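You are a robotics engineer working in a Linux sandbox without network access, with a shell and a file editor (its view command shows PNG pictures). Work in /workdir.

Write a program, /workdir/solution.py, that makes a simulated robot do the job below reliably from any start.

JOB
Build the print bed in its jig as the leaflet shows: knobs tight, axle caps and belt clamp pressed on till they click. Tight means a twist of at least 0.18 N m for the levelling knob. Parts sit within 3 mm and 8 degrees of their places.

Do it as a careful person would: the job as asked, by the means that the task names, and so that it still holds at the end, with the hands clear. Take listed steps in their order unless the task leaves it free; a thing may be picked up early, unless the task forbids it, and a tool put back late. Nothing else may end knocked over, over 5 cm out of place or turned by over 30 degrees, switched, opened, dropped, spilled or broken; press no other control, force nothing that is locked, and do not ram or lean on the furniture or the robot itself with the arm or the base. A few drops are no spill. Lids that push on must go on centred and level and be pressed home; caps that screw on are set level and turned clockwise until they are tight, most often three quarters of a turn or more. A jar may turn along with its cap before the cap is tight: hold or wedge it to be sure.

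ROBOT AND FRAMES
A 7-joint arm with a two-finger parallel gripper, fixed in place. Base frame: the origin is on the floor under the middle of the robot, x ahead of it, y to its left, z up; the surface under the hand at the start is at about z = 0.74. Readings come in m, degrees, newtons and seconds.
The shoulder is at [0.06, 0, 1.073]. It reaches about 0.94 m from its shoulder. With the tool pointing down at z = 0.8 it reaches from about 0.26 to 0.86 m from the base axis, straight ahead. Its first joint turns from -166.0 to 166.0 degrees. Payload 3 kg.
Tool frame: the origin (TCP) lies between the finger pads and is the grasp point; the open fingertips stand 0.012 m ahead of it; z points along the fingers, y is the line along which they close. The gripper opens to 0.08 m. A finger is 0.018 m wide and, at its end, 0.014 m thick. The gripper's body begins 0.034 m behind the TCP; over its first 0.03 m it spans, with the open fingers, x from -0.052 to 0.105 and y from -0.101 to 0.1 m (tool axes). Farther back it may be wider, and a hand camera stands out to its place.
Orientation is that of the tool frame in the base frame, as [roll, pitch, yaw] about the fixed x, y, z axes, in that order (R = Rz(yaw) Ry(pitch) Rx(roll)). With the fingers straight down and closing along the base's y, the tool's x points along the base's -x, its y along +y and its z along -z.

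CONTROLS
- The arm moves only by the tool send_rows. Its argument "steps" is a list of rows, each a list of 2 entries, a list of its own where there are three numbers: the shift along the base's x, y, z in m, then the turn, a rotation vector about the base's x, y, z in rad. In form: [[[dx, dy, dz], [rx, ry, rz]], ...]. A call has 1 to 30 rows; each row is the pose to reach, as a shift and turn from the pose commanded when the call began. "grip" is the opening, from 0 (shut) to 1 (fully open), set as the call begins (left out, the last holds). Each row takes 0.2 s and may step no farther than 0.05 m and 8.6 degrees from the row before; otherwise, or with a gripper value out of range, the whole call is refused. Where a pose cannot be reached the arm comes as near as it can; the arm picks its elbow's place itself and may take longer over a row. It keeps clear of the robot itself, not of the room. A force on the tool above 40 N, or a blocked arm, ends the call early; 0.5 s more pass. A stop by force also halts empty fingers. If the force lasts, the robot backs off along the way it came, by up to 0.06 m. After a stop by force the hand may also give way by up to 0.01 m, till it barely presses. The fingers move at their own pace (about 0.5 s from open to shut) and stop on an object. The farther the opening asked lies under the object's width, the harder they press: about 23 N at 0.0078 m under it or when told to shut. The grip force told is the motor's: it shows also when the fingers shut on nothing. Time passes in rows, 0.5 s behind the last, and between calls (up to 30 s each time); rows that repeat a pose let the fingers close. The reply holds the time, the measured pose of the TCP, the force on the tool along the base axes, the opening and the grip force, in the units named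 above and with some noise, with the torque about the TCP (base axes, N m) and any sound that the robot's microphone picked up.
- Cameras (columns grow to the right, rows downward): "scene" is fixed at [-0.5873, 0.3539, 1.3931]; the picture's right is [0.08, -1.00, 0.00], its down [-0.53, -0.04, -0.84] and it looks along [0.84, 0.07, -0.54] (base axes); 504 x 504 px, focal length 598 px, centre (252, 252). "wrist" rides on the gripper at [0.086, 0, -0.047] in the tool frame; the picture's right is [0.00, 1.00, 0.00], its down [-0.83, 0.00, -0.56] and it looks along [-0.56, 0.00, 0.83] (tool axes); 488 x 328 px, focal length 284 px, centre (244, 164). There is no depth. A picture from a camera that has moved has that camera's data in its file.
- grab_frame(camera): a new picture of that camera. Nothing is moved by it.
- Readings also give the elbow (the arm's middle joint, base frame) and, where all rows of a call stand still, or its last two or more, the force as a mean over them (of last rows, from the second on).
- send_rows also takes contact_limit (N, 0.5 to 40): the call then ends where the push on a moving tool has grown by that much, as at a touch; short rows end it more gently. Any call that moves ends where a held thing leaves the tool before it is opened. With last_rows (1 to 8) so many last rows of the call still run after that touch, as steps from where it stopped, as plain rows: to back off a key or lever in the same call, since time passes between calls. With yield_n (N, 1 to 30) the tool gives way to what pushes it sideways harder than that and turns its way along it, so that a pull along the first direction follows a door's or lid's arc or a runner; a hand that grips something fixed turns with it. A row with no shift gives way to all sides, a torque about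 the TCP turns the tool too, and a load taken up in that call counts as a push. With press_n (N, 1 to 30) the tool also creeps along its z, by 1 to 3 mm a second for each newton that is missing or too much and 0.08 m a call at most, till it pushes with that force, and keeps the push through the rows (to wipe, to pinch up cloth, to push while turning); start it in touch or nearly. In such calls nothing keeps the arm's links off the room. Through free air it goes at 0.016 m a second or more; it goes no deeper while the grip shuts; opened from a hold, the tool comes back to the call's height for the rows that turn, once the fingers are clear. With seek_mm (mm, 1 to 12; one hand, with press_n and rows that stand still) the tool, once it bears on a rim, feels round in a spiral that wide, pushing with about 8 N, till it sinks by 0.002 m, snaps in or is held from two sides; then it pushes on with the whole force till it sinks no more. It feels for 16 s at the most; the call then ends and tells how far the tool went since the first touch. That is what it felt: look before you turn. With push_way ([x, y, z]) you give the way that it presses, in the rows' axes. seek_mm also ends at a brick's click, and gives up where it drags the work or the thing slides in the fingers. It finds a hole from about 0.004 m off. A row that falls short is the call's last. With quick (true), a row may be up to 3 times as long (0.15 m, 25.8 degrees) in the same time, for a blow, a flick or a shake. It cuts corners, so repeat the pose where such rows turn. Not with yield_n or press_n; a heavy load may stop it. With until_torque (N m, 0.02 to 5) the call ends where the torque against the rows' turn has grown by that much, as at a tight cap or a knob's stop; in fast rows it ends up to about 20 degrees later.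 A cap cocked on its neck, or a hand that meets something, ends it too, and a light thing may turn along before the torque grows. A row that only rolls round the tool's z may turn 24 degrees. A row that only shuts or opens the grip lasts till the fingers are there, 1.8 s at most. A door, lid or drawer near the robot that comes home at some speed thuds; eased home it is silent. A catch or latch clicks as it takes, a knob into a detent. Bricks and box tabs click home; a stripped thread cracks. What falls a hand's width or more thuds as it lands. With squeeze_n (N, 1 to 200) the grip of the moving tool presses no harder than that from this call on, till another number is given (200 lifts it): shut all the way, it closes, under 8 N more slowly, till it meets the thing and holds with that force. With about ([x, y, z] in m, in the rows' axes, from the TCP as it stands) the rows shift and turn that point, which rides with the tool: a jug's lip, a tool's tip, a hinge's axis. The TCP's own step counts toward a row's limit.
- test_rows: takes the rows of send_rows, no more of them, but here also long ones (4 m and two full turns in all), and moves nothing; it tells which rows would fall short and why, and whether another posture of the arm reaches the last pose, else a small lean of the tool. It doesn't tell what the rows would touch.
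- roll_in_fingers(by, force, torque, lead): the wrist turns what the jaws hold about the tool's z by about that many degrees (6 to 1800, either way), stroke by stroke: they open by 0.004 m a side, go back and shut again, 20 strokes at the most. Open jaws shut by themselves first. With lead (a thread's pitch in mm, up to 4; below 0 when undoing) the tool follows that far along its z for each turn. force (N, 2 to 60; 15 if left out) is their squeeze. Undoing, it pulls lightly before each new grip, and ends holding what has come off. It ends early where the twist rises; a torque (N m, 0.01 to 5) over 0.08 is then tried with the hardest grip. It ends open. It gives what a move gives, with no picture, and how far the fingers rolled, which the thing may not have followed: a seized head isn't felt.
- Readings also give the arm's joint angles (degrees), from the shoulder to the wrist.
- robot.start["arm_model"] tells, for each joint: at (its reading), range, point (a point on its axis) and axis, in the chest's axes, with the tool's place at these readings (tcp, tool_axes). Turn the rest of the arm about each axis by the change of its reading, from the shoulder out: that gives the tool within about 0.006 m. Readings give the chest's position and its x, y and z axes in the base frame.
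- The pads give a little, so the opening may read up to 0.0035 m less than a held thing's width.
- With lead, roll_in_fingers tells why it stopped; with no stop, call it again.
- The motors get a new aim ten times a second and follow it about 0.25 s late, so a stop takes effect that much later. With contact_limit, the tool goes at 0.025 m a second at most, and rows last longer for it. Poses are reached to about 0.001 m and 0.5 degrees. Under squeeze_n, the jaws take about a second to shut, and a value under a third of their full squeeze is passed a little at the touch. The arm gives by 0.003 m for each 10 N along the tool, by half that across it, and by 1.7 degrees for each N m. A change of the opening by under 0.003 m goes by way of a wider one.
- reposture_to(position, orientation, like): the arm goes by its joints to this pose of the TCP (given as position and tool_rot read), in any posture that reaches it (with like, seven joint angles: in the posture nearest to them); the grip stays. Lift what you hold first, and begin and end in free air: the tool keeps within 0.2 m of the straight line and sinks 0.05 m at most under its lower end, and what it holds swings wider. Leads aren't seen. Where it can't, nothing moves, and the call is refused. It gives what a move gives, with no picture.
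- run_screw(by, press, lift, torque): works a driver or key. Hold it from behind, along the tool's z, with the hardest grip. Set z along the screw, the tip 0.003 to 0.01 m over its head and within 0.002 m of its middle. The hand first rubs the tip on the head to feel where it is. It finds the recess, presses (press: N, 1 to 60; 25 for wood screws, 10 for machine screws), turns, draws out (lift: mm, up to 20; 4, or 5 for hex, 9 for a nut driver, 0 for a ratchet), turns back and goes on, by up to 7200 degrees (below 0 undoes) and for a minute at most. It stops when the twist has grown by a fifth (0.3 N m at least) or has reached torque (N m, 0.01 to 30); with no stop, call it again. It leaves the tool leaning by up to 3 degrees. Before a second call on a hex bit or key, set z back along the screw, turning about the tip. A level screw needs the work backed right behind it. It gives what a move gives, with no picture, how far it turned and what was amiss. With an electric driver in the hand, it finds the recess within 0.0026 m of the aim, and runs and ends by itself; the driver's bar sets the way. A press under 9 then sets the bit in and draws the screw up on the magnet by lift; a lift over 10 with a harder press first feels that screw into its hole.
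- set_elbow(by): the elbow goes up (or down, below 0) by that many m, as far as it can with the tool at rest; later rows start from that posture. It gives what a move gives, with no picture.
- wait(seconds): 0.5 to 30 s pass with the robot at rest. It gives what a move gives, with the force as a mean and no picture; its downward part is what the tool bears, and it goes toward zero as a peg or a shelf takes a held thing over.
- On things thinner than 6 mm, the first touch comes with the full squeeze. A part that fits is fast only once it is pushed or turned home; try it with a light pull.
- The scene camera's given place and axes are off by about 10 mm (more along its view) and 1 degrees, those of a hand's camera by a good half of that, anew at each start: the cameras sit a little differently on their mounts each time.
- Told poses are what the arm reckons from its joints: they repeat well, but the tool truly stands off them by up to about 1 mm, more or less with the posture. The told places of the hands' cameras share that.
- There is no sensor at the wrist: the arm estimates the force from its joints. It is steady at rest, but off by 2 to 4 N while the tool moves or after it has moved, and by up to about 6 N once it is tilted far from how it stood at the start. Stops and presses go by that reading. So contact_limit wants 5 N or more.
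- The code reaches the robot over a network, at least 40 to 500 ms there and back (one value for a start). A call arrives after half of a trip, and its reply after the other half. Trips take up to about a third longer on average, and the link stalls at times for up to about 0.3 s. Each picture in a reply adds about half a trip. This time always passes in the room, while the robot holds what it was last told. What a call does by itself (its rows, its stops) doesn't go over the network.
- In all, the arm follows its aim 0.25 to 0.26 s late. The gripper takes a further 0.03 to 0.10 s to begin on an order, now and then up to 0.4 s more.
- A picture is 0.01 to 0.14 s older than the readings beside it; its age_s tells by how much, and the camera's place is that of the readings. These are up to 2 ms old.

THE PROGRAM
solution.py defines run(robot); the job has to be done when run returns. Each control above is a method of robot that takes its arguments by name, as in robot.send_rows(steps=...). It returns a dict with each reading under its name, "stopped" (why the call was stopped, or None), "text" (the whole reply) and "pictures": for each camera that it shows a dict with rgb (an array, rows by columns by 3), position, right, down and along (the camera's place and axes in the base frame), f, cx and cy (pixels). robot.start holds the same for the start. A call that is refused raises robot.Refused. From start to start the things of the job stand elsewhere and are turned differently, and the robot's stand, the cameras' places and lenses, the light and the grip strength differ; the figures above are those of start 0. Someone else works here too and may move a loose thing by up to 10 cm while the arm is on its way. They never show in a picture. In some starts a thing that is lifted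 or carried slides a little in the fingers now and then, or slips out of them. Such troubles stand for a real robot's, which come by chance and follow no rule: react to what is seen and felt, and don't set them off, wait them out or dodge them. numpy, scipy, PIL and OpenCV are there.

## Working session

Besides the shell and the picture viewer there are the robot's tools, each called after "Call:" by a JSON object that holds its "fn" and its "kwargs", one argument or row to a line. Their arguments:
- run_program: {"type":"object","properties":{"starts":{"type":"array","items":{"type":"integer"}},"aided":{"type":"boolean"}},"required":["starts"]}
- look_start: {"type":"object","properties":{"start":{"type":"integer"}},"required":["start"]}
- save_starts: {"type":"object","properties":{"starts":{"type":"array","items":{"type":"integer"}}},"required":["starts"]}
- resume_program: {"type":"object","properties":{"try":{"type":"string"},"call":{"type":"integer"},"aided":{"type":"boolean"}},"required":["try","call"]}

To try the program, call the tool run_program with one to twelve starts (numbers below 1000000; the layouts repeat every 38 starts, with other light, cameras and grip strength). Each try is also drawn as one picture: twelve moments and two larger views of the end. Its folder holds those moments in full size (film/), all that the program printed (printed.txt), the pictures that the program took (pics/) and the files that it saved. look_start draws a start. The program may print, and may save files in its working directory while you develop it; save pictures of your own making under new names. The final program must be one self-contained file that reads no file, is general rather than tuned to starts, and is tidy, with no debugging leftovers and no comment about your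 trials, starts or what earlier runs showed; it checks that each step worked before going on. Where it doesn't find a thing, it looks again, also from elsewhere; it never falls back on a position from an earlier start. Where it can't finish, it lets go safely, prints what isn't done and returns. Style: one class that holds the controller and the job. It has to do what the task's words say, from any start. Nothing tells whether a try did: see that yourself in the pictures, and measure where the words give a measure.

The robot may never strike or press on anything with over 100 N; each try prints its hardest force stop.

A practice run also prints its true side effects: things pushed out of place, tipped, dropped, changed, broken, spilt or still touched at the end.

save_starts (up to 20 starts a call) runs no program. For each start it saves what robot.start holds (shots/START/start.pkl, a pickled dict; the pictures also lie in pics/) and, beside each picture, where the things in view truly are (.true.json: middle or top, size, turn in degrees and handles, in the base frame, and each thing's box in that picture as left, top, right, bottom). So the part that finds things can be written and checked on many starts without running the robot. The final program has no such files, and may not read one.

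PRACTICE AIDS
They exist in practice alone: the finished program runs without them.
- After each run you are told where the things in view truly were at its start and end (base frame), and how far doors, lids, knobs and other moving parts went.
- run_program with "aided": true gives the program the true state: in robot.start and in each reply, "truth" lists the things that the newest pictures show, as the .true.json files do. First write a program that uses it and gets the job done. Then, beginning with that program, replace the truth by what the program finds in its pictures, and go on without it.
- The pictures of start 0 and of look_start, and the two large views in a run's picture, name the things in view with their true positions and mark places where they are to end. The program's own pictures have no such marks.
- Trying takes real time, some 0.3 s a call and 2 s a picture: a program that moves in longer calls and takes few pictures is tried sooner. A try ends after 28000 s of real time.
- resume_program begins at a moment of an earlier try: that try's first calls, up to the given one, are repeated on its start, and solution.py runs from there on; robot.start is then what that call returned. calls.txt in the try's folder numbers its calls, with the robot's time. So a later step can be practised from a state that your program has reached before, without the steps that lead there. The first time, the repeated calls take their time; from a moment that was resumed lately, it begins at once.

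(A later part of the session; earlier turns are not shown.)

```bash
cd /workdir; d=$(ls -d runs/* | tail -1); echo $d; grep -v "^  #" $d/log.txt; grep "contact_limit" $d/log.txt | cut -c1-260
```

```text
runs/007_start0
jig [ 351.81  408.8   739.92 -784.72   -2.38    3.23    7.38   -3.44   -3.61   11.33] 1.0
seen guide [0.01 0.65 0.74] 187.339 1.0
held [-11.85   0.    19.96] 0.021
seen guide [0.02 0.64 0.74] 99.731 0.854
held [11.7   0.   19.68] 0.021
before guide [-0.13  0.39 51.5 ]
after guide [ 0.67  0.79 46.1 ] [0.5, 1.8, 0.6] stopped in row 4: the force on the tool changed by as much as was asked; the commanded pose now lies on the row's line, as far along as the tool got
seen short spacer [0.1  0.45 0.74] 0.0 0.966
held [-0.88  0.   14.78] 0.015
before short spacer [ 0.58  0.43 52.4 ]
after short spacer [ 0.88  1.33 52.5 ] [-0.8, 1.1, 1.3] stopped in row 3: the force on the tool changed by as much as was asked; the commanded pose now lies on the row's line, as far along as the tool got
seen long spacer [0.09 0.39 0.74] 0.0 0.969
held [-0.07  0.   15.88] 0.015
before long spacer [ 0.34  0.68 51.7 ]
after long spacer [ 0.24  0.58 10.1 ] [-1.3, -0.6, 6.8] None
seen long spacer [0.2  0.28 0.74] 0.0 0.985
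held [ 0.5   0.   22.08] 0.015
before long spacer [-0.33  0.24 51.2 ]
after long spacer [-0.13  0.44 46.3 ] [-1.5, 0.5, 0.2] stopped in row 4: the force on the tool changed by as much as was asked; the commanded pose now lies on the row's line, as far along as the tool got
seen long spacer [0.25 0.22 0.74] -0.0 0.954
held [-0.21  0.   15.68] 0.015
before long spacer [-0.37 -0.68 51.3 ]
after long spacer [-0.47  0.12  9.7 ] [-0.3, 0.0, 0.2] stopped in row 16: the force on the tool changed by as much as was asked; the commanded pose now lies on the row's line, as far along as the tool got
seen carriage [0.17 0.56 0.74] 30.706 0.993
held [-0.95  0.   17.67] 0.02
before carriage [ 0.36 -0.73 51.51]
after carriage [-0.34 -0.53 40.91] [0.1, 0.0, -1.0] stopped in row 7: the force on the tool changed by as much as was asked; the commanded pose now lies on the row's line, as far along as the tool got
seen knob [0.41 0.06 0.74] 5.961 0.992
held [-0.62  0.   14.38] 0.043
before knob [-0.44 -0.37 52.4 ]
after knob [-0.14 -0.07 36.3 ] [-0.6, 1.4, 2.2] stopped in row 7: the force on the tool changed by as much as was asked; the commanded pose now lies on the row's line, as far along as the tool got
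real 196.869
  #16 send_r {'steps': (7, [0.0, 0.0, -25.0]), 'contact_limit': 10} -> [0.0096, 0.6396, 0.7599] F[0.7, -0.2, 1.5] w0.0339
  #22 send_r {'steps': (11, [0.0, 0.0, -31.0]), 'contact_limit': 8} -> [0.0094, 0.6396, 0.7595] F[0.6, -1.3, 1.0] w0.0213 stopped in row 11: the force on the tool changed by as much as was asked; the commanded pose now lies on the row's line, as far along as t
  #29 send_r {'steps': (7, [0.0, 0.0, -25.0]), 'contact_limit': 10} -> [0.0073, 0.6392, 0.7596] F[1.3, 0.1, 1.3] w0.0343
  #37 send_r {'steps': (16, [0.0, 0.0, -45.0]), 'contact_limit': 8} -> [0.3681, 0.5243, 0.8057] F[0.5, 1.8, 0.6] w0.0213 stopped in row 4: the force on the tool changed by as much as was asked; the commanded pose now lies on the row's line, as far along as the
  #44 send_r {'steps': (7, [0.0, 0.0, -25.0]), 'contact_limit': 10} -> [0.0997, 0.4486, 0.7547] F[-0.3, 1.5, 1.1] w0.0279
  #51 send_r {'steps': (14, [0.0, 0.0, -41.0]), 'contact_limit': 8} -> [0.352, 0.5085, 0.8072] F[-0.8, 1.1, 1.3] w0.0151 stopped in row 3: the force on the tool changed by as much as was asked; the commanded pose now lies on the row's line, as far along as the
  #58 send_r {'steps': (7, [0.0, 0.0, -25.0]), 'contact_limit': 10} -> [0.0909, 0.3893, 0.7558] F[0.4, 0.8, 0.1] w0.0279
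  #65 send_r {'steps': (16, [0.0, 0.0, -45.0]), 'contact_limit': 8} -> [0.451, 0.4094, 0.7659] F[-1.3, -0.6, 6.8] w0.0151
  #72 send_r {'steps': (7, [0.0, 0.0, -25.0]), 'contact_limit': 10} -> [0.2049, 0.281, 0.762] F[0.7, -0.2, -0.2] w0.0274 stopped in row 7: the force on the tool changed by as much as was asked; the commanded pose now lies on the row's line, as far along as the
  #79 send_r {'steps': (16, [0.0, 0.0, -45.0]), 'contact_limit': 8} -> [0.3521, 0.3106, 0.8083] F[-1.5, 0.5, 0.2] w0.0151 stopped in row 4: the force on the tool changed by as much as was asked; the commanded pose now lies on the row's line, as far along as th
  #86 send_r {'steps': (7, [0.0, 0.0, -25.0]), 'contact_limit': 10} -> [0.2498, 0.2205, 0.7556] F[-0.6, 0.8, 0.1] w0.0282
  #93 send_r {'steps': (16, [0.0, 0.0, -45.0]), 'contact_limit': 8} -> [0.2522, 0.4087, 0.7653] F[-0.3, 0.0, 0.2] w0.0153 stopped in row 16: the force on the tool changed by as much as was asked; the commanded pose now lies on the row's line, as far along as t
  #100 send_r {'steps': (7, [0.0, 0.0, -25.0]), 'contact_limit': 10} -> [0.1749, 0.5576, 0.7576] F[-0.3, 0.9, 1.1] w0.0321
  #107 send_r {'steps': (10, [0.0, 0.0, -27.0]), 'contact_limit': 8} -> [0.3508, 0.4076, 0.7985] F[0.1, 0.0, -1.0] w0.0198 stopped in row 7: the force on the tool changed by as much as was asked; the commanded pose now lies on the row's line, as far along as t
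  #114 send_r {'steps': (6, [-1.1, -0.2, -23.5]), 'contact_limit': 10} -> [0.4126, 0.0626, 0.7543] F[0.0, 0.5, -0.9] w0.0559
  #121 send_r {'steps': (8, [0.0, 0.0, -23.5]), 'contact_limit': 8} -> [0.3513, 0.3093, 0.7906] F[-0.6, 1.4, 2.2] w0.0426 stopped in row 7: the force on the tool changed by as much as was asked; the commanded pose now lies on the row's line, as far along as th
```

```bash
cd /workdir && ls && cat vis.py
```

```text
__pycache__
cal0.npy
ctl.py
dev.py
exp.py
fit0.py
pics
runs
shots
solution.py
start0
t1.py
t2.py
t3.py
t4.py
t5.py
t6.py
t7.py
t8.py
t9.py
util.py
v
vis.py
"""Builds the print bed in its jig, in the order of the leaflet."""
from types import SimpleNamespace

import cv2
import numpy as np
from scipy.ndimage import gaussian_filter1d, map_coordinates
from scipy.optimize import least_squares
from scipy.spatial.transform import Rotation

PI = np.pi
DEG = PI / 180
UP = np.array([0.0, 0.0, 1.0])
BENCH_Z = 0.74
BASE_AXIS = np.array([0.06, 0.0])
LEAFLET_HALF_WIDTH = 0.2125
LEAFLET_LENGTH = 0.305
LEAFLET_LEAN = 30 * DEG


# ---------------------------------------------------------------- geometry

def wrap(angle, period=2 * PI):
    return (angle + period / 2) % period - period / 2


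def turn_z(yaw):
    c, s = np.cos(yaw), np.sin(yaw)
    return np.array([[c, -s, 0], [s, c, 0], [0, 0, 1.0]])


def turn(vector):
    return Rotation.from_rotvec(vector).as_matrix()


def hand_axes(heading, pitch=0.0):
    """Tool axes with the fingers down and the camera looking toward the heading."""
    return turn_z(heading) @ turn([0, pitch, 0]) @ np.diag([-1.0, 1.0, -1.0])


def azimuth(p):
    return np.arctan2(p[1] - BASE_AXIS[1], p[0] - BASE_AXIS[0])


def radius(p):
    return np.hypot(p[0] - BASE_AXIS[0], p[1] - BASE_AXIS[1])


def box(x0, x1, y0, y1, z0, z1):
    """Corners of a box that is given in mm."""
    return np.array([[x, y, z] for z in (z0, z1) for x in (x0, x1) for y in (y0, y1)]) / 1000


def drum(rings, x=0, y=0, sides=36):
    """Rim points of a convex body of revolution that is given as (radius, height) rings in mm."""
    a = np.arange(sides) * 2 * PI / sides
    return np.vstack([np.c_[x + r * np.cos(a), y + r * np.sin(a), np.full(sides, z)]
                      for r, z in rings]) / 1000


def placed(solids, p, axes):
    return [s @ axes.T + p for s in solids]


# ---------------------------------------------------------------- the kit
# Shapes are unions of convex solids that stand on z = 0. A hue is (log R/G, log B/G) less that of
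# the bench. The jig's y axis points to the edge of the bed where the cable leaves.

CORNERS = [(-1, 1), (1, 1), (1, -1), (-1, -1)]
JIG_BARS = [box(95, 106.8, -40, 40, 14.3, 14.4) @ turn_z(k * PI / 2).T for k in range(4)]
SHAPES = {
    "guide": [box(-11, 11, -21.5, 21.5, 0, 4), box(-11, -6, 2.5, 21.5, 0, 16),
              box(6, 11, 2.5, 21.5, 0, 16)],
    "short spacer": [drum([(7.6, 0), (8, 0.4), (8, 13.6), (7.6, 14)])],
    "long spacer": [drum([(7.6, 0), (8, 0.4), (8, 17.6), (7.6, 18)])],
    "carriage": [box(-47.5, 47.5, -39.6, 39.6, 3.4, 3.5)]
    + [box(40, 99, -8.85, 8.85, 3.4, 3.5) @ turn_z(PI / 4 + k * PI / 2).T for k in range(4)]
    + [drum([(9.7, 3.5)], 70 * x, 70 * y) for x, y in CORNERS],
    "knob": [drum([(22, 0), (22, 10)], sides=6) @ turn_z(k * PI / 6).T for k in (0, 1)],
    "clamp": [box(-8.8, 8.8, -17.8, 17.8, 9, 20.7), box(-4, 4, -10, 10, 0, 9)],
    "roller": [drum([(9.4, 0), (11.9, 2.3), (11.9, 8.6), (9.4, 10.9)])],
    "cap": [drum([(7.5, 0), (7.5, 12), (6.5, 13)])],
}
HUES = {
    "guide": (-0.71, -0.09), "short spacer": (0.0, -0.67), "long spacer": (0.44, -0.37),
    "carriage": (-0.10, 0.30), "knob": (0.85, 0.19), "clamp": (0.33, 1.04),
    "cap": (-0.45, 0.74), "jig": (-0.96, 0.29),
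}
SYMMETRY = {"guide": 2 * PI, "carriage": PI, "clamp": PI, "knob": PI / 6}


# ---------------------------------------------------------------- pictures

def make_view(picture, bench=None):
    axes = np.column_stack([picture["right"], picture["down"], picture["along"]])
    axes = Rotation.from_matrix(axes).as_matrix()
    view = SimpleNamespace(rgb=np.asarray(picture["rgb"], np.float32), f=picture["f"], axes=axes,
                           pos=np.array(picture["position"], float),
                           centre=np.array([picture["cx"], picture["cy"]]) - 0.5)
    soft = cv2.GaussianBlur(view.rgb, (0, 0), 0.8) + 6
    hue = np.log(soft[..., [0, 2]] / soft[..., [1]])
    if bench is None:
        wood = (abs(hue[..., 0] - 0.25) < 0.2) & (abs(hue[..., 1] + 0.48) < 0.2) & (soft[..., 1] > 60)
        bench = np.median(hue[wood], axis=0) if wood.sum() > 500 else np.array([0.21, -0.42])
    view.bench = bench
    view.hue = hue - bench
    view.grey = soft.mean(axis=2) - 6
    view.seen = np.ones(view.grey.shape, bool)
    small = cv2.resize(view.grey, None, fx=0.25, fy=0.25, interpolation=cv2.INTER_AREA)
    small = cv2.morphologyEx(small, cv2.MORPH_CLOSE, np.ones((21, 21), np.uint8))
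    view.light = view.grey / (cv2.resize(cv2.blur(small, (5, 5)), view.grey.shape[::-1]) + 1)
    view.wood = (np.linalg.norm(view.hue, axis=2) < 0.16) & (view.light > 0.5)
    return view


def project(view, points):
    q = (points - view.pos) @ view.axes
    return view.centre + view.f * q[..., :2] / np.maximum(q[..., 2:], 1e-3)


def on_level(view, pixel, z):
    way = view.axes @ np.r_[(np.asarray(pixel) - view.centre) / view.f, 1]
    return view.pos + way * (z - view.pos[2]) / min(way[2], -1e-3)


def sample(view, image, points, outside=0.0):
    """Values of an image at the pixels that show a 2-D array of points."""
    uv = project(view, points).astype(np.float32)
    return cv2.remap(image.astype(np.float32), uv[..., 0], uv[..., 1], cv2.INTER_LINEAR,
                     borderMode=cv2.BORDER_CONSTANT, borderValue=outside)


def grid(half, step):
    g = np.arange(-round(half / step), round(half / step) + 1) * step
    x, y = np.meshgrid(g, g)
    return np.stack([x, y, 0 * x], axis=-1)


def colour_mask(view, kind):
    """Pixels that have the colour of a kind of part."""
    size = np.linalg.norm(view.hue, axis=2)
    if kind == "roller":
        return (view.light < 0.45) & (size < 0.42) & view.seen
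    hue = np.array(HUES[kind])
    share = view.hue @ hue / (hue @ hue)
    aside = np.linalg.norm(view.hue - share[..., None] * hue, axis=2)
    if kind == "carriage":
        return (share > 0.5) & (share < 1.7) & (aside < 0.12) & (view.grey > 45) & view.seen
    return (share > 0.45) & (aside < 0.3 * size) & view.seen


def likeness(view, kind):
    """An image, linear in the colours, that rises on a part and is blind to shadows on the bench."""
    if kind == "roller":
        return -0.5 * view.grey
    wood = np.exp([view.bench[0], 0, view.bench[1]])
    part = wood * np.exp([HUES[kind][0], 0, HUES[kind][1]])
    weights = part - wood * (part @ wood) / (wood @ wood)
    weights /= np.linalg.norm(weights)
    return cv2.GaussianBlur(view.rgb @ weights.astype(np.float32), (0, 0), 0.6)


def silhouette(view, solids):
    mask = np.zeros(view.grey.shape, np.uint8)
    for solid in solids:
        hull = cv2.convexHull(np.clip(project(view, solid), -4000, 4000).astype(np.float32))
        cv2.fillConvexPoly(mask, np.round(hull * 16).astype(np.int32), 1, shift=4)
    return mask > 0


def grown(mask, pixels):
    disc = cv2.getStructuringElement(cv2.MORPH_ELLIPSE, (2 * pixels + 1,) * 2)
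    return cv2.dilate(mask.astype(np.uint8), disc) > 0


def outline(view, solids, step=2.0):
    """Points on the outline of solids, as blends of their corners, and its normals in the picture."""
    hulls = []
    for solid in solids:
        uv = project(view, solid)
        order = cv2.convexHull(uv.astype(np.float32), returnPoints=False)[:, 0]
        sides = np.roll(uv[order], -1, axis=0) - uv[order]
        lengths = np.linalg.norm(sides, axis=1) + 1e-9
        hulls.append((order, uv[order], sides, lengths, sides[:, ::-1] * [1, -1] / lengths[:, None]))
    rows, first = [], 0
    for k, (order, corners, sides, lengths, normals) in enumerate(hulls):
        ends = np.r_[0, np.cumsum(lengths)]
        along = np.arange(step / 2, min(ends[-1], 4000), step)
        j = np.searchsorted(ends, along, side="right") - 1
        t = (along - ends[j]) / lengths[j]
        beyond = corners[j] + sides[j] * t[:, None] + 1.5 * normals[j]
        keep = (np.minimum(t, 1 - t) * lengths[j] > 1.5) | (len(order) > 11)
        for m, other in enumerate(hulls):
            if m != k:
                keep &= ((beyond[:, None] - other[1]) * other[4]).sum(axis=2).max(axis=1) > 0.5
        rows.append(np.c_[first + order[j], first + np.roll(order, -1)[j], t, normals[j]][keep])
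        first += len(solids[k])
    rows = np.vstack(rows)
    return SimpleNamespace(a=rows[:, 0].astype(int), b=rows[:, 1].astype(int), t=rows[:, 2:3],
                           normals=rows[:, 3:])


def outline_pixels(view, solids, line):
    corners = np.vstack(solids)
    return project(view, corners[line.a] * (1 - line.t) + corners[line.b] * line.t)


def edge_offsets(view, image, pixels, normals, reach):
    """How far along each normal the steepest fall of the image lies; nan where there is none.

    Without an image it is the sharpest change from the inner to the outer colour."""
    steps = np.arange(-reach - 2, reach + 2.01, 0.25)
    at = (pixels[:, None] + normals[:, None] * steps[:, None]).transpose(2, 0, 1)[::-1]
    if image is None:
        colours = np.stack([map_coordinates(view.rgb[..., c], at, order=1, mode="nearest")
                            for c in range(3)], axis=-1)
        change = colours[:, 4:10].mean(axis=1) - colours[:, -10:-4].mean(axis=1)
        change /= np.linalg.norm(change, axis=1, keepdims=True) + 1e-6
        profile = (colours * change[:, None]).sum(axis=2)
    else:
        profile = map_coordinates(image, at, order=1, mode="nearest")
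    fall = -4 * gaussian_filter1d(profile, 2.5, axis=1, order=1)[:, 8:-8]
    j = fall.argmax(axis=1)
    found = (j > 0) & (j < fall.shape[1] - 1)
    j = np.clip(j, 1, fall.shape[1] - 2)
    before, peak, after = (fall[np.arange(len(j)), j + k] for k in (-1, 0, 1))
    offsets = steps[8:-8][j] + 0.125 * (before - after) / np.minimum(before - 2 * peak + after, -1e-6)
    return np.where(found & (peak > (4 if image is None else 1.5)), offsets, np.nan)


def in_sight(view, pixels):
    u, v = np.round(pixels).astype(int).T
    rows, columns = view.seen.shape
    inside = (u > 2) & (u < columns - 3) & (v > 2) & (v < rows - 3)
    return inside & view.seen[np.clip(v, 0, rows - 1), np.clip(u, 0, columns - 1)]


def fit_outline(views, kind, model, start, reaches, spread=None, fine=True):
    """Fits the parameters of model(x) -> solids to the edges in the views.

    Returns them, the share of the visible outline that lies on an edge, and the visible share."""
    images = [likeness(view, kind) for view in views]
    x = start = np.array(start, float)
    stages = [(reach, images) for reach in reaches] + [(1.75, [None] * len(views))] * (2 * fine)
    for reach, sources in stages:
        solids, matches, visible, total = model(x), [], 0, 0
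        for view, image in zip(views, sources):
            line = outline(view, solids)
            pixels = outline_pixels(view, solids, line)
            offsets = edge_offsets(view, image, pixels, line.normals, reach)
            sight = in_sight(view, pixels)
            use = sight & np.isfinite(offsets)
            visible, total = visible + sight.sum(), total + len(sight)
            matches.append((view, line, use, pixels + line.normals * offsets[:, None]))
        if sum(use.sum() for _, _, use, _ in matches) < 10:
            return x, 0.0, 0.0

        def misses(y):
            moved = model(y)
            return np.concatenate([((outline_pixels(view, moved, line) - edges) * line.normals)
                                   .sum(axis=1)[use] for view, line, use, edges in matches])

        def residuals(y):
            return misses(y) if spread is None else np.r_[misses(y), (y - start) / spread]

        x = least_squares(residuals, x, loss="cauchy", f_scale=max(0.5, reach / 5), x_scale="jac",
                          max_nfev=12).x
    return x, (abs(misses(x)) < 1.2).sum() / visible, visible / total


def best_match(view, image, centre, half, step, template, size, yaws):
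    """Slides a template of weights over an image that is laid out on the level of centre.

    Returns the best score with its place and yaw."""
    points = grid(half + size, step) + centre
    flat = cv2.GaussianBlur(sample(view, image, points), (0, 0), 0.7)
    cells, best = grid(size, step), (-np.inf, centre, 0.0)
    for yaw in yaws:
        local = cells @ turn_z(yaw)
        plus, minus = template(local[..., 0], local[..., 1])
        weights = (plus / plus.sum() - minus / minus.sum()).astype(np.float32)
        _, score, _, (u, v) = cv2.minMaxLoc(cv2.matchTemplate(flat, weights, cv2.TM_CCORR))
        if score > best[0]:
            best = score, points[v + len(cells) // 2, u + len(cells) // 2], yaw
    return best


def jig_template(x, y):
    far, near = np.maximum(abs(x), abs(y)), np.minimum(abs(x), abs(y))
    return (abs(far - 0.101) < 0.007) & (near < 0.04), (far < 0.08) | ((far < 0.12) & (near > 0.055))


def carriage_template(x, y):
    def inside(margin):
        x1, y1 = abs(x), abs(y)
        return (((x1 < 0.048 + margin) & (y1 < 0.04 + margin))
                | ((abs(x1 - y1) < 1.414 * (0.009 + margin)) & (np.hypot(x, y) < 0.108 + margin)))
    return inside(0), inside(0.014) & ~inside(0.002)


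def leaflet_template(x, y):
    white = (abs(x) < LEAFLET_HALF_WIDTH) & (y > 0) & (y < 0.016)
    return white, (abs(x) < LEAFLET_HALF_WIDTH + 0.025) & (abs(y) < 0.016) & ~white


def spot_jig(view):
    """Rough place and yaw (but for quarter turns) of the jig, or None."""
    score, p, yaw = best_match(view, colour_mask(view, "jig"), np.array([0.1, 0, BENCH_Z + 0.013]),
                               0.8, 0.004, jig_template, 0.16, np.arange(0, 90, 3) * DEG)
    return (p, yaw) if score > 0.3 else None


def part_at(kind, p, yaw=0.0):
    return SimpleNamespace(kind=kind, p=np.array(p, float), yaw=yaw)


def solids_of(part):
    return placed(SHAPES[part.kind], part.p, turn_z(part.yaw))


def refine(view, part, reaches=(6, 3)):
    """Fits a part that stands upright on its level to its outline; notes how well it fits."""
    def model(x):
        return placed(SHAPES[part.kind], np.r_[x[:2], part.p[2]], turn_z(x[2]))

    x, fit, shown = fit_outline([view], part.kind, model, [*part.p[:2], part.yaw], reaches,
                                spread=np.array([1, 1, 10 if part.kind in SYMMETRY else 1e-3]))
    result = part_at(part.kind, [x[0], x[1], part.p[2]], x[2])
    result.fit, result.shown = fit, shown
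    return result


def overlap(view, blob, part):
    shape = silhouette(view, solids_of(part)) & view.seen
    if part.kind == "guide":
        hole = drum([(3.5, 4)], 0, -10.5)
        shape &= ~silhouette(view, placed([hole], part.p, turn_z(part.yaw)))
    return (shape & blob).sum() / max((shape | blob).sum(), 1)


def blobs(view, kind):
    mask = colour_mask(view, kind).astype(np.uint8)
    count, labels, stats, _ = cv2.connectedComponentsWithStats(mask)
    for k in range(1, count):
        if stats[k, cv2.CC_STAT_AREA] < 25:
            continue
        blob = (labels == k).astype(np.uint8)
        if kind != "guide":
            rims, _ = cv2.findContours(blob, cv2.RETR_EXTERNAL, cv2.CHAIN_APPROX_SIMPLE)
            cv2.fillConvexPoly(blob, cv2.convexHull(np.vstack(rims)), 1)
        yield blob > 0


def middle(mask):
    return np.argwhere(mask).mean(axis=0)[::-1]


def spot_parts(view, kind, level):
    """Parts of a kind that lie on the bench in a view, roughly placed."""
    if kind == "carriage":
        centre = on_level(view, view.centre, level + 0.003)
        score, p, yaw = best_match(view, colour_mask(view, kind), centre, 0.3, 0.003,
                                   carriage_template, 0.126, np.arange(0, 90, 4) * DEG)
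        if score < 0.45:
            return []
        fits = [refine(view, part_at(kind, [*p[:2], level], yaw + k * PI / 2), (8, 5, 3))
                for k in (0, 1)]
        best = max(fits, key=lambda part: part.fit)
        best.overlap = score
        return [best]
    parts = []
    height = np.vstack(SHAPES[kind])[:, 2].max()
    for blob in blobs(view, kind):
        p = on_level(view, middle(blob), level + height / 2) - UP * height / 2
        expected = silhouette(view, solids_of(part_at(kind, p))).sum()
        around = grown(blob, 7) & ~grown(blob, 3) & view.seen
        if not 0.45 * expected < blob.sum() < 1.9 * expected or view.wood[around].sum() < 0.35 * around.sum():
            continue
        guesses = []
        for yaw in np.arange(0, SYMMETRY.get(kind, 1e-3), 7.5 * DEG):
            shape = silhouette(view, solids_of(part_at(kind, p, yaw)))
            if shape.any():
                shift = on_level(view, middle(blob), level) - on_level(view, middle(shape), level)
                guess = part_at(kind, p + shift, yaw)
                guess.overlap = overlap(view, blob, guess)
                guess.blob = blob
                guesses.append(guess)
        if guesses:
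            parts.append(max(guesses, key=lambda part: part.overlap))
    return parts
```

```bash
cd /workdir && cat ctl.py dev.py exp.py util.py && ls runs runs/007_start0 runs/007_start0/film
```

```text
# ---------------------------------------------------------------- the job
MOUNT = np.array([[0, -0.82714, -0.56199], [1, 0, 0], [0, -0.56199, 0.82714]])
FINGERTIP = 0.012
TRAVEL = 0.105
GRASPS = {"guide": (0.022, 0.0075), "short spacer": (0.016, 0.003), "long spacer": (0.016, 0.004),
          "carriage": (0.020, 0.0055), "knob": (0.044, 0.0017), "clamp": (0.018, 0.011),
          "roller": (0.024, 0.0017), "cap": (0.015, 0.003)}


class Builder:
    def __init__(self, robot):
        self.robot = robot
        self.state = robot.start
        self.aim = self.pose()
        first = make_view(robot.start["pictures"]["wrist"])
        self.eye = self.aim[1].T @ (first.pos - self.aim[0]), MOUNT
        self.bench = None
        self.level = BENCH_Z

    def pose(self):
        return (np.array(self.state["position"], float),
                Rotation.from_euler("xyz", self.state["tool_rot"], degrees=True).as_matrix())

    def note(self, reply):
        self.state = reply
        p, axes = self.pose()
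        off = Rotation.from_matrix(axes @ self.aim[1].T).magnitude()
        if reply["stopped"] or np.linalg.norm(p - self.aim[0]) > 0.0014 or off > 0.7 * DEG:
            self.aim = p, axes
        return reply

    def follow(self, poses, **options):
        for first in range(0, len(poses), 20):
            chunk = poses[first:first + 20]
            p0, axes0 = self.aim
            rows = [[(p - p0).tolist(), Rotation.from_matrix(axes @ axes0.T).as_rotvec().tolist()]
                    for p, axes in chunk]
            self.aim = chunk[-1]
            reply = self.note(self.robot.send_rows(steps=rows, **options))
            if reply["stopped"]:
                break
        return reply

    def move(self, p, axes=None, step=0.03, rest=0, **options):
        p0, axes0 = self.aim
        axes = axes0 if axes is None else axes
        w = Rotation.from_matrix(axes @ axes0.T).as_rotvec()
        n = int(max(np.linalg.norm(p - p0) / step, np.linalg.norm(w) / 0.13)) + 1
        poses = [(p0 + (p - p0) * k / n, turn(w * k / n) @ axes0) for k in range(1, n + 1)]
        return self.follow(poses + poses[-1:] * rest, **options)

    def attitude(self):
        p, axes = self.aim
        heading = np.arctan2(-axes[0, 1], axes[1, 1]) + PI
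        heading = np.arctan2(axes[0, 1], -axes[1, 1]) 
        heading = np.arctan2(-axes[0, 1], axes[1, 1])
        pitch = np.arcsin(np.clip(axes[2, 0], -1, 1))
        return heading, pitch

    def travel(self, p, heading, pitch=0.0, **options):
        p0 = self.aim[0]
        h0, pitch0 = self.attitude()
        h0 = azimuth(p0) + wrap(h0 - azimuth(p0) - 45 * DEG) + 45 * DEG
        h1 = azimuth(p) + wrap(heading - azimuth(p) - 45 * DEG) + 45 * DEG
        poses = []
        if p0[2] < self.level + TRAVEL - 0.002:
            top = np.r_[p0[:2], self.level + TRAVEL]
            n = int((top[2] - p0[2]) / 0.025) + 1
            poses += [(p0 + (top - p0) * k / n, self.aim[1]) for k in range(1, n + 1)]
            p0 = top
        over = np.r_[p[:2], max(p[2], self.level + TRAVEL)]
        n = int(max(np.linalg.norm(over - p0) / 0.035, np.hypot(h1 - h0, pitch - pitch0) / 0.135)) + 1
        for t in np.arange(1, n + 1) / n:
            q = p0 + (over - p0) * t
            least = min(0.33, radius(p0) + (radius(over) - radius(p0)) * t)
            q[:2] = BASE_AXIS + (q[:2] - BASE_AXIS) * max(1, least / radius(q))
            poses.append((q, hand_axes(h0 + (h1 - h0) * t, pitch0 + (pitch - pitch0) * t)))
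        if over[2] > p[2]:
            n = int((over[2] - p[2]) / 0.02) + 1
            poses += [(over + (p - over) * k / n, poses[-1][1]) for k in range(1, n + 1)]
        return self.follow(poses + poses[-1:] * 2, **options)

    def aim_camera(self, view):
        view.pos = view.tcp + view.tool @ self.eye[0]
        view.axes = view.tool @ self.eye[1]

    def snap(self):
        view = make_view(self.robot.grab_frame(camera="wrist")["pictures"]["wrist"], self.bench)
        view.tcp, view.tool = self.pose()[0], view.axes @ MOUNT.T
        self.aim_camera(view)
        view.seen[245:, :175] = False
        view.seen[245:, 313:] = False
        return view

    def look_at(self, target, distance, heading, pitch):
        axes = hand_axes(heading, pitch)
        self.travel(target - axes @ (self.eye[1][:, 2] * distance + self.eye[0]), heading, pitch)
        return self.snap()

    def find_jig(self):
        p, yaw = spot_jig(make_view(self.robot.start["pictures"]["scene"]))
        heading = azimuth(p) + wrap(yaw - azimuth(p), PI / 2)
        view = self.look_at(p, 0.34, heading, 15 * DEG)
        self.bench = view.bench
        p, yaw = spot_jig(view)
        heading = azimuth(p) + wrap(yaw - azimuth(p), PI / 2)
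        side = turn_z(heading) @ [0, 1, 0]
        views = [view] + [self.look_at(p + side * s, d, heading + h * DEG, q * DEG) for s, d, h, q in
                          [(0, .25, -85, 5), (-.08, .27, 0, 0), (0, .24, 0, 22), (.08, .27, 0, 0), (0, .25, 85, 5)]]
        t0, axes0 = self.eye

        def model(x):
            self.eye = t0 + x[4:7], axes0 @ turn(x[7:])
            for v in views:
                self.aim_camera(v)
            return placed(JIG_BARS, x[:3], turn_z(x[3]))

        x, fit, _ = fit_outline(views, "jig", model, [p[0], p[1], BENCH_Z, heading - PI / 2] + [0] * 6,
                                (22, 14, 9, 5, 3, 2), fine=False)
        model(x)
        log("jig", x * 1000, fit)  # DEV
        self.jig = part_at("jig", x[:3], x[3])
        self.level = x[2]

    def on_jig(self, x, y, z):
        return self.jig.p + turn_z(self.jig.yaw) @ np.array([x, y, z]) / 1000

    def grip(self, width, **options):
        return self.follow([self.aim] * (1 if width else 3), grip=width / 0.08, **options)

    def pick(self, kind, p, yaw=0.0, heading=None):
        width, tip = GRASPS[kind]
        heading = azimuth(p) if heading is None else heading
        part = part_at(kind, [p[0], p[1], self.level], yaw)
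        self.travel(part.p + UP * (0.17 if kind == "carriage" else 0.085), heading, grip=1.0)
        view = self.snap()
        part = refine(view, min(spot_parts(view, kind, self.level), key=lambda q: np.linalg.norm(q.p - part.p)))
        log("seen", kind, part.p, part.yaw / DEG, part.fit)  # DEV
        if kind == "knob":
            heading += wrap(part.yaw + PI / 12 - heading, PI / 6)
        elif kind in SYMMETRY:
            heading += wrap(part.yaw + PI / 2 - heading, PI)
        at = part.p + UP * (tip + FINGERTIP) + turn_z(part.yaw) @ [0, 0.012 * (kind == "guide"), 0]
        self.move(at + UP * 0.025, hand_axes(heading), grip=(width + 0.012) / 0.08)
        self.move(at, step=0.005, contact_limit=10, rest=1)
        p, axes = self.pose()
        self.grip(0)
        self.held = axes.T @ (part.p - p), axes.T @ turn_z(part.yaw)
        self.held[0][1] = 0
        log("held", self.held[0] * 1000, self.state["gripper_width"])  # DEV
        self.snap()
        self.move(self.aim[0] + UP * 0.03, step=0.01)
        self.snap()

    def put(self, kind, x, y, entry, seat, heading, limit=8):
        axes = hand_axes(heading)
        at = self.on_jig(x, y, 0) - axes @ self.held[0]
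        self.travel(at + UP * (entry + 4) / 1000, heading)
        self.snap()
        log("before", kind, (self.pose()[0] - at) * 1000)  # DEV
        self.move(at + UP * (seat - 3) / 1000, step=0.003, contact_limit=limit)
        log("after", kind, (self.pose()[0] - at) * 1000, self.state["ft_force"], self.state["stopped"])  # DEV
        return at

    def release(self, kind):
        self.grip(GRASPS[kind][0] + 0.007)
        self.move(self.aim[0] + UP * 0.05, step=0.015)


import pickle as _pk, time as _time, traceback as _tb
np.set_printoptions(suppress=True, precision=2, linewidth=200)
_F = open("log.txt", "w")
def log(*a):
    print(*[round(float(x), 3) if isinstance(x, (float, np.floating)) else x for x in a], file=_F, flush=True)
class _Proxy:
    def __init__(s, r): s.r = r; s.start = r.start; s.Refused = r.Refused; s.n = 0; s.last = r.start; s.pics = []; s.full = open("full.txt", "w")
    def __getattr__(s, name):
        f = getattr(s.r, name)
        def call(**k):
            r = f(**k); s.n += 1
            kk = {a: (b if a != "steps" else (len(b), np.round(np.array(b[-1][0]) * 1000, 1).tolist())) for a, b in k.items()}
            print(f"--- {s.n} {name} {kk}\n{r['text']}", file=s.full, flush=True)
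            if "position" in r:
                s.last = r
                extra = [l for l in r["text"].split("\n") if l.split(":")[0] not in ("time_s", "position", "tool_rot", "ft_force", "ft_torque", "gripper_width", "grasp_force", "joint angles", "elbow", "chest position", "chest axes", "joints allow a turn about the tool's z of")]
                log(f"  #{s.n} {name[:6]} {kk} -> {r['position']} F{r['ft_force']} w{r['gripper_width']}", *extra)
            if name == "grab_frame":
                log(f"  #{s.n} picture {len(s.pics)}")
                s.pics.append(dict(n=s.n, pic=list(r["pictures"].values())[0], state={a: s.last[a] for a in ("position", "tool_rot", "gripper_width")}))
            return r
        return call
def run(robot):
    p = _Proxy(robot); t = _time.time(); b = None
    try:
        b = Builder(p)
        main(b)
    except Exception:
        log(_tb.format_exc()); print(_tb.format_exc()[-400:])
    finally:
        _pk.dump(dict(pics=p.pics, b={k: v for k, v in vars(b).items() if k in ("eye", "bench", "level", "jig", "leaflet")}), open("pics.pkl", "wb"))
        log("real", _time.time() - t)
def main(b):
    b.find_jig(); H=b.jig.yaw+PI/2
    b.pick("guide",[.008,.651],heading=(-173+90+180)*DEG)
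    # turn it round on the bench
    p=b.aim[0].copy(); b.travel(p, 10*DEG); b.move(p-UP*.031,step=.003,contact_limit=8); b.release("guide")
    b.pick("guide",[.02,.64],heading=190*DEG)
    b.put("guide",-70,80.5,47.5,9.5,H); b.release("guide"); b.snap()
    b.pick("short spacer",[.101,.449]); b.put("short spacer",-70,70,47.5,13.5,H); b.release("short spacer"); b.snap()
    for p,(x,y) in zip([[.091,.389],[.204,.281],[.25,.221]],CORNERS[1:]):
        b.pick("long spacer",p); b.put("long spacer",70*x,70*y,47.5,9.5,H); b.release("long spacer"); b.snap()
    b.pick("carriage",[.174,.558],heading=121*DEG); b.put("carriage",0,0,47.5,27.5,H); b.release("carriage"); b.snap()
    b.pick("knob",[.413,.062]); b.put("knob",70,-70,47.5,31,H)
import json, pickle, glob, numpy as np, cv2
from PIL import Image
def load(path):
    path=path.replace('.png','').replace('.json','')
    j=json.load(open(path+'.json'))
    p={k:(np.array(v,float) if isinstance(v,list) else v) for k,v in j.items()}
    p['rgb']=np.array(Image.open(path+'.png').convert('RGB'))
    return p
def ray(p,u,v): return p['along']+p['right']*(u-p['cx'])/p['f']+p['down']*(v-p['cy'])/p['f']
def hit(p,u,v,z):
    d=ray(p,u,v); return p['position']+d*(z-p['position'][2])/d[2]
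def proj(p,X):
    d=np.asarray(X,float)-p['position']; z=d@p['along']
    return np.stack([p['cx']+p['f']*(d@p['right'])/z,p['cy']+p['f']*(d@p['down'])/z],-1)
def start(s): return pickle.load(open(f'/workdir/shots/{s}/start.pkl','rb'))
def truth(s): return json.load(open(f'/workdir/shots/{s}/pics/000_scene.true.json'))['things']
def sheet(ims,cols,name,scale=1,labels=None):
    ims=[cv2.resize(i,None,fx=scale,fy=scale,interpolation=cv2.INTER_CUBIC) if scale!=1 else i.copy() for i in ims]
    if labels:
        for i,l in zip(ims,labels): cv2.putText(i,str(l),(4,16),0,0.55,(255,255,0),2)
    h=max(i.shape[0] for i in ims); w=max(i.shape[1] for i in ims)
    rows=(len(ims)+cols-1)//cols
    out=np.zeros((rows*h,cols*w,3),np.uint8)
    for k,i in enumerate(ims):
        if i.ndim==2: i=np.dstack([i]*3)
        out[k//cols*h:k//cols*h+i.shape[0],k%cols*w:k%cols*w+i.shape[1]]=i
    Image.fromarray(out).save('/workdir/v/'+name+'.png')
runs:
003_start2
004_start0
005_start0
006_start1
006_start26
006_start29
007_start0

runs/007_start0:
calls.txt
film
film.png
full.txt
log.txt
pics
pics.pkl
printed.txt
solution.py

runs/007_start0/film:
00_0s.png
01_18s.png
02_29s.png
03_48s.png
04_61s.png
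05_76s.png
06_90s.png
07_108s.png
08_124s.png
09_148s.png
10_167s.png
11_189s.png
```

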